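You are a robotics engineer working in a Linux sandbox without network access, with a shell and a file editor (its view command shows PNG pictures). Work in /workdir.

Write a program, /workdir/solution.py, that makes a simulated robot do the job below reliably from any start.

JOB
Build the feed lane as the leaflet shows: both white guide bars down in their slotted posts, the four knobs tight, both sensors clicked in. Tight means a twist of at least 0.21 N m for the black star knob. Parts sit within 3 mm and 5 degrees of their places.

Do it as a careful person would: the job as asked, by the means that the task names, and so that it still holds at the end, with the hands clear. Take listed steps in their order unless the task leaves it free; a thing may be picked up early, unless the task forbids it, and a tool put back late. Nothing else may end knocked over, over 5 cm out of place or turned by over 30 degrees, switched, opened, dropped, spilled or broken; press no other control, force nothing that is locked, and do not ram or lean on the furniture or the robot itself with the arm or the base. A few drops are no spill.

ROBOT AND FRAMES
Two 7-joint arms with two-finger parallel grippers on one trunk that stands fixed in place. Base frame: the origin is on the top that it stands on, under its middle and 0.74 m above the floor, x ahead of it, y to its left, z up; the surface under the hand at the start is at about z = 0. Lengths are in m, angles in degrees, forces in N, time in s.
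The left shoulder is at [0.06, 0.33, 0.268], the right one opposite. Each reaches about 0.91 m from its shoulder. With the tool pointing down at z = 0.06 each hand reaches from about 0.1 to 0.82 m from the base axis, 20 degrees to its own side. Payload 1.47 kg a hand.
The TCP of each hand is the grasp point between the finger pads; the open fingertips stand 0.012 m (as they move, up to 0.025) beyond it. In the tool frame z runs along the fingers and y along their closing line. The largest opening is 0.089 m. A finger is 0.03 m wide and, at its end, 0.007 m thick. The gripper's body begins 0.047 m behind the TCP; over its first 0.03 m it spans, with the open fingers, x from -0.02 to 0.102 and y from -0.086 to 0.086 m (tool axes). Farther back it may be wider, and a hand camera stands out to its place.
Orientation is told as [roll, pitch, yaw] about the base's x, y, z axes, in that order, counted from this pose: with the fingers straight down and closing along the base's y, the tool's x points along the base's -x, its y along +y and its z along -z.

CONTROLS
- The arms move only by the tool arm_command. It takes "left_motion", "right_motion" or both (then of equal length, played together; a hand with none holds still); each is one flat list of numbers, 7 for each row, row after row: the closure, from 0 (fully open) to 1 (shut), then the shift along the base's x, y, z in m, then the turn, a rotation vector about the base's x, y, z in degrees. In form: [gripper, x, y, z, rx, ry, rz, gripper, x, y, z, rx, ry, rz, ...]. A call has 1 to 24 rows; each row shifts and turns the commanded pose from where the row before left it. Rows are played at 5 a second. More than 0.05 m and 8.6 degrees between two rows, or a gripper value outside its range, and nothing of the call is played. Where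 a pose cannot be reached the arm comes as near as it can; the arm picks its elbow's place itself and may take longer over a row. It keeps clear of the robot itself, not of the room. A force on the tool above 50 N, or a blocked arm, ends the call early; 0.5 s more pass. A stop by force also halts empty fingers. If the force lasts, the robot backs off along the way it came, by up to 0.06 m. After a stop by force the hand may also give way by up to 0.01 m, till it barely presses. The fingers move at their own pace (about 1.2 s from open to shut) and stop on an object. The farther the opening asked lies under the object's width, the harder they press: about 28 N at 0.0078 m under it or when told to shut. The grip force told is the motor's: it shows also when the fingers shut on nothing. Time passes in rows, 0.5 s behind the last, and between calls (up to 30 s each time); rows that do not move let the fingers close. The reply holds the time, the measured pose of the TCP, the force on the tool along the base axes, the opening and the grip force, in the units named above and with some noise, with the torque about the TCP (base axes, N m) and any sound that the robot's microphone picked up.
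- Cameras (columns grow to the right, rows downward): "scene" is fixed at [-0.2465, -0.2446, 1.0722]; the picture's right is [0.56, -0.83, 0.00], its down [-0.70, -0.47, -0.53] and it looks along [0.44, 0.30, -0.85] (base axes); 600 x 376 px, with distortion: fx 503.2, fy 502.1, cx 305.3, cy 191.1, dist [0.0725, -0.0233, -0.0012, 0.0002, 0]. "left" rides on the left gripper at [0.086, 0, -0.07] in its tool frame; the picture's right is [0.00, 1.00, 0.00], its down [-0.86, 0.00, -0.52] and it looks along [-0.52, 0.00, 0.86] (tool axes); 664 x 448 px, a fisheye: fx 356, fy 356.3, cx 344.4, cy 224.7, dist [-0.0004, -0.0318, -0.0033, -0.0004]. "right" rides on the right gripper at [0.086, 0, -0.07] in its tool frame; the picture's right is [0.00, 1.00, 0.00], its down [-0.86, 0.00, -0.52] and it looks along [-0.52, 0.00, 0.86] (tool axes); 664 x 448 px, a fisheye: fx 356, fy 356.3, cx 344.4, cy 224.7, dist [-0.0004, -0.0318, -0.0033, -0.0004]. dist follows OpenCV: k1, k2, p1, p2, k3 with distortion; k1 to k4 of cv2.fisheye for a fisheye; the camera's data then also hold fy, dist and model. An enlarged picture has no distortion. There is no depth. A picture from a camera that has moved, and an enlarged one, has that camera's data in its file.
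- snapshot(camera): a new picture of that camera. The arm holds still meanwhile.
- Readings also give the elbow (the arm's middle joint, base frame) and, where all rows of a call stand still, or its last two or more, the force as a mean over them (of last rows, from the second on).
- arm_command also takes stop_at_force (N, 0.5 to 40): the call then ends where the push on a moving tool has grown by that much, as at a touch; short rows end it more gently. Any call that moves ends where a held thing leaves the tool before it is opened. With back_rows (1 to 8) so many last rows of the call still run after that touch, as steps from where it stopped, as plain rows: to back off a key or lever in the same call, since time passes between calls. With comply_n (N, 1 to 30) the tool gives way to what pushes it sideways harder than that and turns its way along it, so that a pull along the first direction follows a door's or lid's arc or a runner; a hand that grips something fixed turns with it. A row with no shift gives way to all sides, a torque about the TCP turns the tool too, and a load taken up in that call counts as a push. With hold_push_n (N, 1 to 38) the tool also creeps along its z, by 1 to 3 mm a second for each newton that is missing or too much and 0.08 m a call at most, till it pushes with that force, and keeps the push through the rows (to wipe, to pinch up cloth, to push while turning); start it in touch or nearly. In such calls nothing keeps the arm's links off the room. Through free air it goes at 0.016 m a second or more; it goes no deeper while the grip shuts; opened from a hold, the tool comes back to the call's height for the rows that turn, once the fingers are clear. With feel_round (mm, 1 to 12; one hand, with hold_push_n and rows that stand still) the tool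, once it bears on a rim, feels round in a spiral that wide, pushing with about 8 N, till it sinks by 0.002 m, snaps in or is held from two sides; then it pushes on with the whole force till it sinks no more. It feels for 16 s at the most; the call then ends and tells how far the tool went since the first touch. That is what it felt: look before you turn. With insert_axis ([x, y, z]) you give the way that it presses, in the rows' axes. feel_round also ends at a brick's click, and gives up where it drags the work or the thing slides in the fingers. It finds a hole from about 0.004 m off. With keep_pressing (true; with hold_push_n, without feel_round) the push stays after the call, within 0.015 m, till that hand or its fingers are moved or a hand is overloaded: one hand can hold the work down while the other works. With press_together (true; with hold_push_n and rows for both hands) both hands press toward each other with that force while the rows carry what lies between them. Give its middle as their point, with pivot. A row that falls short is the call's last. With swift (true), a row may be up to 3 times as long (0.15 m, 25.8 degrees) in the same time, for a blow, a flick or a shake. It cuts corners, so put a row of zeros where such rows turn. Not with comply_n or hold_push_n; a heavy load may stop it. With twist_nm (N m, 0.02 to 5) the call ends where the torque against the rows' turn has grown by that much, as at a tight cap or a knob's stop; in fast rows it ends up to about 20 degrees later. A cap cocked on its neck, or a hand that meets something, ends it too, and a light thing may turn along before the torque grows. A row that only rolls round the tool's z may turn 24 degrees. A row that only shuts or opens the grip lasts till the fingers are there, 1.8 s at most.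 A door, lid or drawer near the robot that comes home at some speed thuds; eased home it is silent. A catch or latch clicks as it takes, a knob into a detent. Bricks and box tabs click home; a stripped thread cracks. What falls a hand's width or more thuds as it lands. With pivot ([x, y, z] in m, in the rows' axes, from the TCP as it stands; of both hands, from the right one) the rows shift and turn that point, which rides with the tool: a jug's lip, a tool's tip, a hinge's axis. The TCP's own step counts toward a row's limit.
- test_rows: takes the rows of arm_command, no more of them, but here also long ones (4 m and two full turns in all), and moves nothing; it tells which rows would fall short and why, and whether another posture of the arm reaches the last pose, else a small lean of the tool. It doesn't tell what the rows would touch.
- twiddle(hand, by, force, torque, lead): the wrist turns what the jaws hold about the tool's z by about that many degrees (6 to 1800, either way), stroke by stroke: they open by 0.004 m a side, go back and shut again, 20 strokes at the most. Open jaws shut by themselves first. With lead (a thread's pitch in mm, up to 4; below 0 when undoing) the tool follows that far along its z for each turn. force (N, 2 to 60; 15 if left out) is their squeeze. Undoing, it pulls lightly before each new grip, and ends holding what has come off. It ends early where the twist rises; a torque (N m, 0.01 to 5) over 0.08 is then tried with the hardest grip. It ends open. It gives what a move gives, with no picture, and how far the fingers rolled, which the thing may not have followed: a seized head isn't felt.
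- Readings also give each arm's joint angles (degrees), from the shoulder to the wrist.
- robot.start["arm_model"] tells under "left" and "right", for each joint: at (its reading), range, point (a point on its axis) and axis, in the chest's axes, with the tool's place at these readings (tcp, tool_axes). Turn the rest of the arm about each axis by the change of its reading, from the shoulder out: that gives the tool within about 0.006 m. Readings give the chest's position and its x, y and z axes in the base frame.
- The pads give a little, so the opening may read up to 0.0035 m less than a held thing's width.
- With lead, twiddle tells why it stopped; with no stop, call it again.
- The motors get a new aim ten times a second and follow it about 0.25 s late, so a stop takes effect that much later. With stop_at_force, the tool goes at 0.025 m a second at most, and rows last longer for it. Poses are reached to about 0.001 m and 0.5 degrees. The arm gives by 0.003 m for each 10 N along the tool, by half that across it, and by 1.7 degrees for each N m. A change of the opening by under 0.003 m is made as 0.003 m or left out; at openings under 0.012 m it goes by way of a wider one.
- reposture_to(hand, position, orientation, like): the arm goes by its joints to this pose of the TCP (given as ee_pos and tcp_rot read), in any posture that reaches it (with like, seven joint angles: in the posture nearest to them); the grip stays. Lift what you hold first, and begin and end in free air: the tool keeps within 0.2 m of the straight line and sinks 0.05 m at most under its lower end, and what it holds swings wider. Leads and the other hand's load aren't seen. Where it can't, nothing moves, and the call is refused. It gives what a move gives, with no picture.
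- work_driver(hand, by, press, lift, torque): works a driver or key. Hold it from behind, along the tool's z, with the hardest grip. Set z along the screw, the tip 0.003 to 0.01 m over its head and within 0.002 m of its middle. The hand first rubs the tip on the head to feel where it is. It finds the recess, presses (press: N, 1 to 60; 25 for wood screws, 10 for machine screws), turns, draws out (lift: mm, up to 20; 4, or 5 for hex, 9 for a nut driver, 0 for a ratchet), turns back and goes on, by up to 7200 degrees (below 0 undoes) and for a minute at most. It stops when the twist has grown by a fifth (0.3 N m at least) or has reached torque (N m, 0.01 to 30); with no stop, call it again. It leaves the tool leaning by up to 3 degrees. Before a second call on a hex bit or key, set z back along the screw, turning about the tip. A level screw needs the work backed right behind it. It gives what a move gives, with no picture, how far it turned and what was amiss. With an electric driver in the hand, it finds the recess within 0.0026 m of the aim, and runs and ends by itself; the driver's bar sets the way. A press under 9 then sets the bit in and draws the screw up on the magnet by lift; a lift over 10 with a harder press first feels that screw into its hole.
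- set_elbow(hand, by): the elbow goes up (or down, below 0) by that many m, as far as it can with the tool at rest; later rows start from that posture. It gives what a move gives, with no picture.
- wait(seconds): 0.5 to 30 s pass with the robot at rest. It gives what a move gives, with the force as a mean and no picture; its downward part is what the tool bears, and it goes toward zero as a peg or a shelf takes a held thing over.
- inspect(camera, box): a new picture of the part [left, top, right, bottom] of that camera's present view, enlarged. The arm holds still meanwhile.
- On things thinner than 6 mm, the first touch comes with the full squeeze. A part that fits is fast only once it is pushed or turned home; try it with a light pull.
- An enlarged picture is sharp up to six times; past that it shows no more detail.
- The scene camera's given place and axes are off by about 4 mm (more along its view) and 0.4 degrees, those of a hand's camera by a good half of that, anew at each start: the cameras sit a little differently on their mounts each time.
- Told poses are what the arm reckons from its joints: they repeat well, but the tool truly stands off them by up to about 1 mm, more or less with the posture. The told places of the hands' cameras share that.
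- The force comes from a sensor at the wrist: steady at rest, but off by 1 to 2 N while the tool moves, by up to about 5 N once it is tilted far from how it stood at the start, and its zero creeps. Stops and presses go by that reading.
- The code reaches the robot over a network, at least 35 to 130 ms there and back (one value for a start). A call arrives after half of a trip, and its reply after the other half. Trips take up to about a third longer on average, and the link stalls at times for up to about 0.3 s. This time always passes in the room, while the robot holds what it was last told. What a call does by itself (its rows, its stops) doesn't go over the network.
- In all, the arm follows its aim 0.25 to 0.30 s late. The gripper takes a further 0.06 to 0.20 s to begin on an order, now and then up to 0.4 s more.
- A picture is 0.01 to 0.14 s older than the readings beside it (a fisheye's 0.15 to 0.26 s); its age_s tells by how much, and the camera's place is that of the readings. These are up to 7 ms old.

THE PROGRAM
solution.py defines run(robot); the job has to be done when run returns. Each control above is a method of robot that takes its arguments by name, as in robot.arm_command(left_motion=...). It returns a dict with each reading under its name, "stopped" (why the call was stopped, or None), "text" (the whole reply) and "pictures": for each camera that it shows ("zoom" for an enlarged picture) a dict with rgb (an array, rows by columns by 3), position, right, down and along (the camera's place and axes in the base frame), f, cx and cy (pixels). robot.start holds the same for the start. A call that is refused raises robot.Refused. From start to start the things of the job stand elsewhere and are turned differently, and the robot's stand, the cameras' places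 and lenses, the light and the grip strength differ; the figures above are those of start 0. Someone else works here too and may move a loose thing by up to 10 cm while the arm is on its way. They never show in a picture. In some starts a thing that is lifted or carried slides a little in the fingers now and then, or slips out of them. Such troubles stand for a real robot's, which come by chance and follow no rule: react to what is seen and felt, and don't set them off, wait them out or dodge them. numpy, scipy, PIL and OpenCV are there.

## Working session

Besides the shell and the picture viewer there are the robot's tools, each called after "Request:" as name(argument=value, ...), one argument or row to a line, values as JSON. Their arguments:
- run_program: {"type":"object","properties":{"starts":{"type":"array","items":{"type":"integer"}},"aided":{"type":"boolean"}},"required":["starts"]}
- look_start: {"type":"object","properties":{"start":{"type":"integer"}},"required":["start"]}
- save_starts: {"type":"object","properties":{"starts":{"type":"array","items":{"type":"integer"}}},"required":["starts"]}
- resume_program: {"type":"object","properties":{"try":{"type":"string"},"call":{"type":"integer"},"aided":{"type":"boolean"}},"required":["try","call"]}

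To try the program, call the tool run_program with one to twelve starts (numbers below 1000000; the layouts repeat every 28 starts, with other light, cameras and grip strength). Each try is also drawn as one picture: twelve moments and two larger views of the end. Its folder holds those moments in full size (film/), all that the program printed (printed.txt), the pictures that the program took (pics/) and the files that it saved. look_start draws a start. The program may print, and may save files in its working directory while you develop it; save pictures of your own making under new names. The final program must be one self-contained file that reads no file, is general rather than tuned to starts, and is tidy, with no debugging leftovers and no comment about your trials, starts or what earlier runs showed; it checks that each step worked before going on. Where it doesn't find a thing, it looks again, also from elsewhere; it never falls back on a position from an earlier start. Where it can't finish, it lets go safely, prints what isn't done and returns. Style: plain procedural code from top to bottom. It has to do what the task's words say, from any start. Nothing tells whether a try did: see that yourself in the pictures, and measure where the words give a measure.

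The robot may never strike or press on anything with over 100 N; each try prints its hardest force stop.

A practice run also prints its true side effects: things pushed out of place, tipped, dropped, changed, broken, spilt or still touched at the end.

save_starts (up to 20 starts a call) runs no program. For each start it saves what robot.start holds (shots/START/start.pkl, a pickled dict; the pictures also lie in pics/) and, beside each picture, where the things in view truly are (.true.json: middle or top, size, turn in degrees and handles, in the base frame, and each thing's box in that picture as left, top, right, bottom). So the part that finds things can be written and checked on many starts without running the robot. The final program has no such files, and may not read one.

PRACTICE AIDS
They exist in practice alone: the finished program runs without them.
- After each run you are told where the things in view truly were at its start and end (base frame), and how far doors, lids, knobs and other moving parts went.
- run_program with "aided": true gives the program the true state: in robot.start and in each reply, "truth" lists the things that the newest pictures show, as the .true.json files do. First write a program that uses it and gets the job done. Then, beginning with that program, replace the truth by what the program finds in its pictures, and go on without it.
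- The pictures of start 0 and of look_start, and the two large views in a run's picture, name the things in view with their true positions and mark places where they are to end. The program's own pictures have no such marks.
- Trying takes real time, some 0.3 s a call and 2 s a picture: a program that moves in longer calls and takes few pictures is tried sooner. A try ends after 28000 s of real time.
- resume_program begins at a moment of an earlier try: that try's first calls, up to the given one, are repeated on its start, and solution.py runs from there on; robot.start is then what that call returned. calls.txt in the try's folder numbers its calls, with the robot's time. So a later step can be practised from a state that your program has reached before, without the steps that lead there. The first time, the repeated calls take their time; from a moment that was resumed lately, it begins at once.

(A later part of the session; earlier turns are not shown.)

View /workdir/runs/037_start191/film.png

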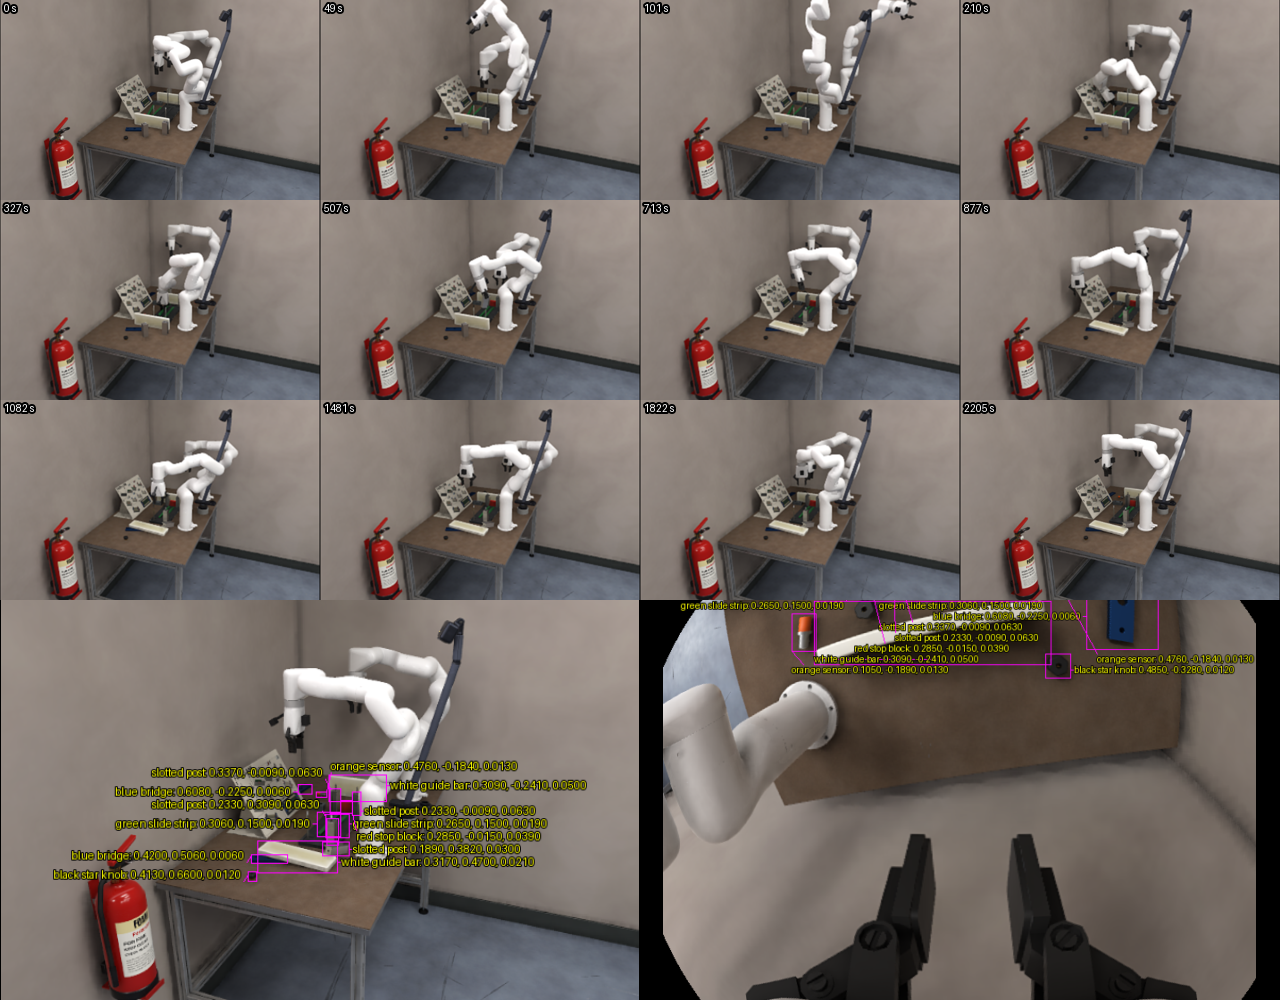

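View /tmp/ends.png

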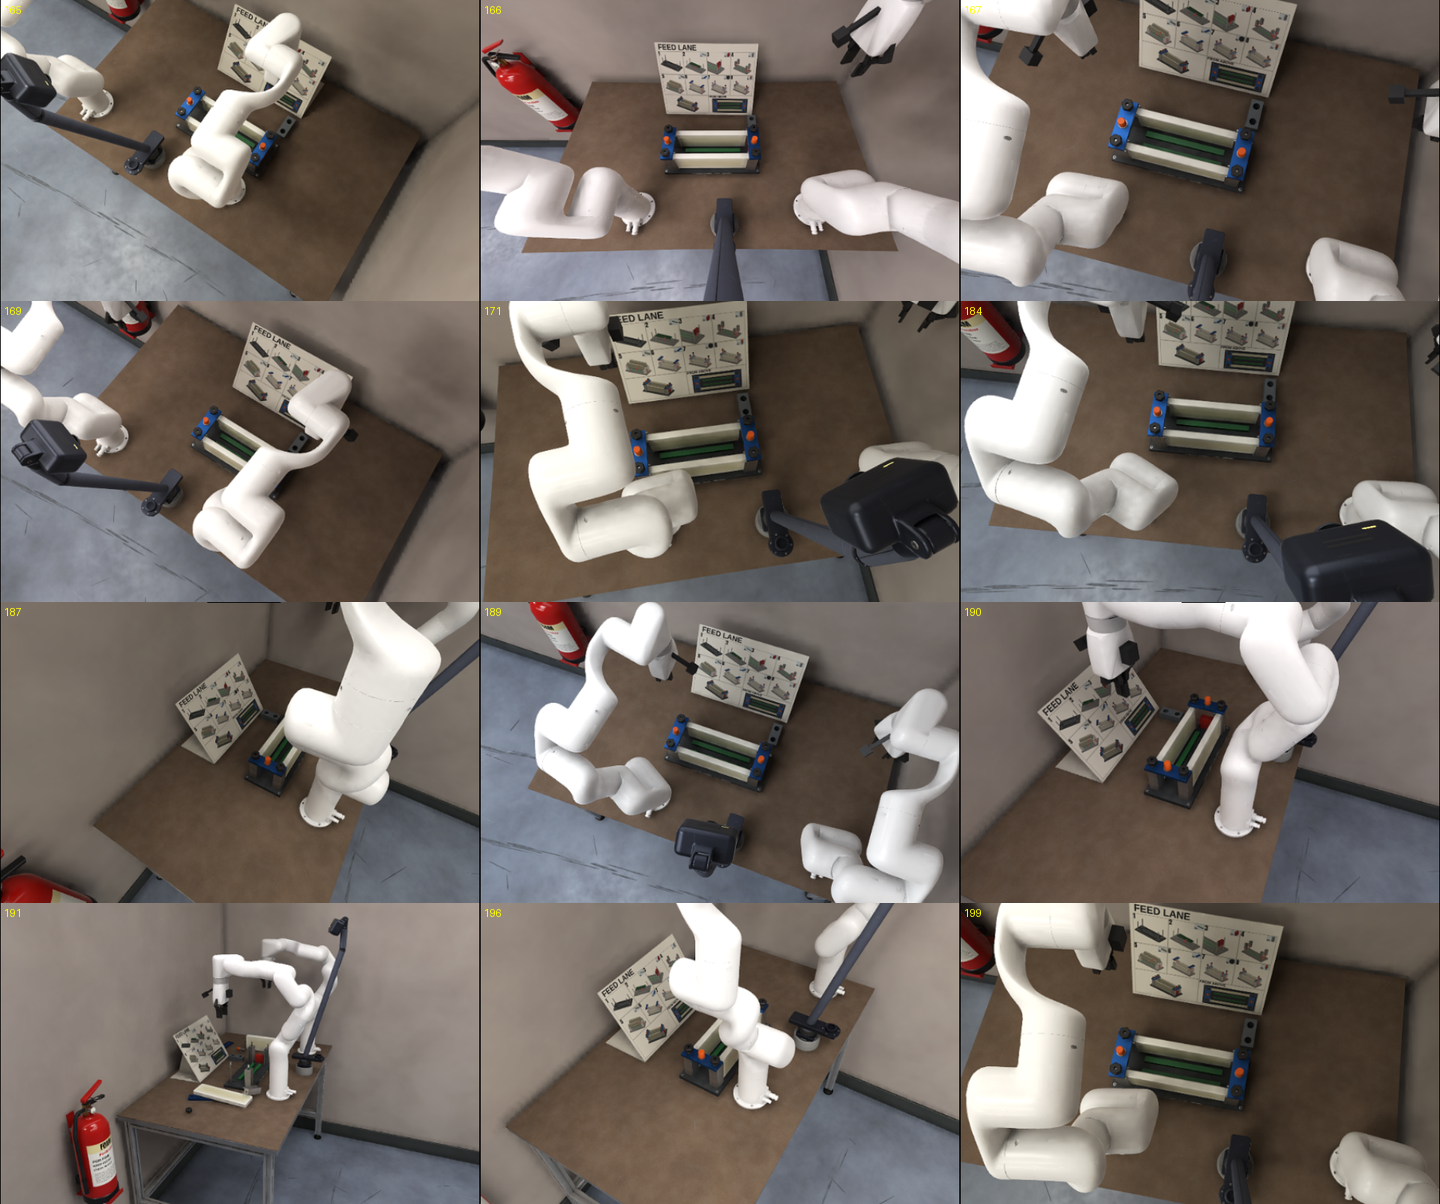

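```bash
cd /workdir; cat runs/037_start191/printed.txt | cut -c1-220 | head -60; grep -n -E "50[0-9]\.|51[0-9]\.|52[0-9]\." runs/037_start191/calls.txt | cut -c1-260 | head -20; ls runs/037_start191/pics | wc -l
```

```text
135 s: The left hand takes the strip at [0.445 0.147 0.008].
177 s: The strip is on its seat.
177 s: The left hand pushes the strip at [0.38  0.174 0.008].
223 s: The left hand takes the strip at [0.381 0.253 0.008].
263 s: The left hand takes the strip at [0.445 0.151 0.008].
281 s: Trouble: stopped in row 8 (left hand): the held thing left the tool; the commanded pose is now the measured one.
298 s: The left hand takes the strip at [0.447 0.149 0.009].
340 s: The strip is on its seat.
340 s: The left hand takes the block at [0.433 0.332 0.027].
379 s: The block is on its seat.
379 s: The right hand takes the post at [ 0.395 -0.215  0.052].
434 s: The post is on its seat.
434 s: The right hand takes the post at [0.111 0.13  0.052].
481 s: The post is on its seat.
481 s: The left hand takes the post at [0.173 0.483 0.052].
510 s: Trouble: stopped (left hand): the held thing left the tool; the commanded pose is now the measured one.
573 s: The left hand takes the post at [0.304 0.563 0.052].
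656 s: The post is on its seat.
1088 s: The left hand takes the post at [0.223 0.505 0.018].
1107 s: Trouble: the post is not where it was seen.
1144 s: The left hand takes the post at [0.221 0.504 0.017].
1168 s: Trouble: the post is not where it was seen.
1206 s: The left hand takes the post at [0.221 0.504 0.017].
1239 s: Trouble: the fingers met something on the way to the post.
1265 s: The left hand takes the post at [0.192 0.471 0.028].
1282 s: Trouble: the post is not where it was seen.
1312 s: The left hand takes the post at [0.221 0.503 0.017].
1327 s: Trouble: the post is not where it was seen.
1364 s: The left hand takes the post at [0.189 0.474 0.03 ].
1385 s: Trouble: the post is not where it was seen.
1503 s: The left hand takes the post at [0.192 0.47  0.03 ].
1521 s: Trouble: the post is not where it was seen.
1535 s: The left hand takes the post at [0.223 0.505 0.018].
1549 s: Trouble: there is no room round the post.
1553 s: The left hand takes the post at [0.223 0.501 0.018].
1565 s: Trouble: the post is not where it was seen.
1832 s: The right hand takes the bar at [ 0.329 -0.102  0.049].
1875 s: Trouble: no post can be reached.
2199 s: Stopped: no further post is to be seen.
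Not fitted: 1 of 4 posts, 2 of 2 bars, 2 of 2 bridges, 4 of 4 knobs, 2 of 2 sensors.
362:362 500.1 s arm_command
363:363 501.2 s arm_command
364:364 502.6 s arm_command
365:365 505.4 s arm_command
366:366 507.4 s reposture_to
367:367 509.6 s reposture_to
368:368 511.1 s arm_command
369:369 512.5 s arm_command
370:370 514.3 s reposture_to
371:371 515.2 s arm_command
372:372 515.3 s snapshot
373:373 517.5 s reposture_to
374:374 518.4 s arm_command
375:375 518.5 s snapshot
376:376 518.6 s inspect
377:377 520.2 s reposture_to
378:378 521.0 s arm_command
379:379 521.1 s snapshot
380:380 521.2 s inspect
381:381 524.8 s reposture_to
1044
```

```bash
cd /workdir; for d in runs/037_start*; do echo "== $d: $(tail -1 $d/printed.txt | cut -c1-150)"; grep -i -E "knob is|tight|click|sensor is" $d/printed.txt | cut -c1-110 | tr '\n' '|'; echo; done; ls runs/037_start196
```

```text
== runs/037_start165: The feed lane is built.
1010 s: The knob is on its seat.|1314 s: The knob is on its seat.|1527 s: The knob is on its seat.|1766 s: The knob is on its seat.|1992 s: The sensor is on its seat.|2113 s: The sensor is on its seat.|
== runs/037_start166: The feed lane is built.
794 s: The knob is on its seat.|994 s: The knob is on its seat.|1212 s: The knob is on its seat.|1434 s: The knob is on its seat.|1720 s: The sensor is on its seat.|1825 s: The sensor is on its seat.|
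== runs/037_start167: The feed lane is built.
772 s: The knob is on its seat.|1019 s: The knob is on its seat.|1260 s: The knob is on its seat.|1595 s: The knob is on its seat.|1798 s: The sensor is on its seat.|1904 s: The sensor is on its seat.|
== runs/037_start169: The feed lane is built.
977 s: The knob is on its seat.|1271 s: The knob is on its seat.|1624 s: The knob is on its seat.|1982 s: The knob is on its seat.|2218 s: Trouble: the sensor is not where it was seen.|2380 s: Trouble: the sensor is not where it was seen.|2422 s: The sensor is on its seat.|2515 s: The sensor is on its seat.|
== runs/037_start171: The feed lane is built.
869 s: The knob is on its seat.|1084 s: The knob is on its seat.|1288 s: The knob is on its seat.|1609 s: The knob is on its seat.|1819 s: The sensor is on its seat.|1902 s: The sensor is on its seat.|
== runs/037_start184: The feed lane is built.
941 s: The knob is on its seat.|1158 s: The knob is on its seat.|1369 s: The knob is on its seat.|1632 s: The knob is on its seat.|1971 s: The sensor is on its seat.|2068 s: The sensor is on its seat.|
== runs/037_start187: The feed lane is built.
971 s: The knob is on its seat.|1178 s: The knob is on its seat.|1397 s: The knob is on its seat.|1762 s: The knob is on its seat.|1969 s: The sensor is on its seat.|2041 s: The sensor is on its seat.|
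== runs/037_start189: The feed lane is built.
939 s: The knob is on its seat.|1160 s: The knob is on its seat.|1358 s: The knob is on its seat.|1576 s: The knob is on its seat.|1903 s: The sensor is on its seat.|1951 s: The sensor is on its seat.|
== runs/037_start190: The feed lane is built.
977 s: The knob is on its seat.|1182 s: The knob is on its seat.|1392 s: The knob is on its seat.|1705 s: The knob is on its seat.|1914 s: The sensor is on its seat.|2031 s: The sensor is on its seat.|
== runs/037_start191: Not fitted: 1 of 4 posts, 2 of 2 bars, 2 of 2 bridges, 4 of 4 knobs, 2 of 2 sensors.

== runs/037_start196: The feed lane is built.
1035 s: The knob is on its seat.|1303 s: The knob is on its seat.|1670 s: The knob is on its seat.|2088 s: The knob is on its seat.|2306 s: The sensor is on its seat.|2385 s: The sensor is on its seat.|
== runs/037_start199: The feed lane is built.
837 s: The knob is on its seat.|1053 s: The knob is on its seat.|1257 s: The knob is on its seat.|1573 s: The knob is on its seat.|1802 s: The sensor is on its seat.|1891 s: The sensor is on its seat.|
calls.txt
film
film.png
pics
printed.txt
solution.py
```

```bash
cd /workdir; grep -n -E "^import|^from|open\(|pickle|\.save|truth|imwrite" solution.py; grep -n -i -E "TIGHT|twiddle|click|twist_nm" solution.py | cut -c1-200; python3 -m py_compile solution.py && echo ok
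```

```text
3:from contextlib import suppress
4:from itertools import islice, product
5:from types import SimpleNamespace
7:import cv2
8:import numpy as np
9:from scipy.optimize import least_squares
10:from scipy.spatial.transform import Rotation
1981:TWIST, SWING = 0.35, 30     # N m to which a knob is tightened; degrees to each side of a stroke by hand
2109:def twiddle_down(hand):
2110:    """Screws a knob down by rolling the wrist; tells whether it got tight."""
2113:        stopped = call("twiddle", hand=hand, by=1800, force=20, torque=TWIST, lead=1.25)
2121:    """Screws a knob down by swinging the hand, which may be tilted, round it; tells whether it got tight."""
2127:            play(hand, rows(0.015, -2 * SWING, 12), twist_nm=TWIST)
2133:def tighten(part):
2134:    """Turns a knob that sits on its stud until it is down on the bridge and tight."""
2142:    tight = upright and twiddle_down(hand) or swing_down(hand, route.move.gap)
2146:    if not tight:
2147:        raise Trouble("the knob is not tight yet")
2151:def click_in(part):
2164:        raise Trouble("the sensor did not click")
2312:                attempt(tighten if waiting[0].kind == "knob" else click_in, waiting[0])
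ok
```

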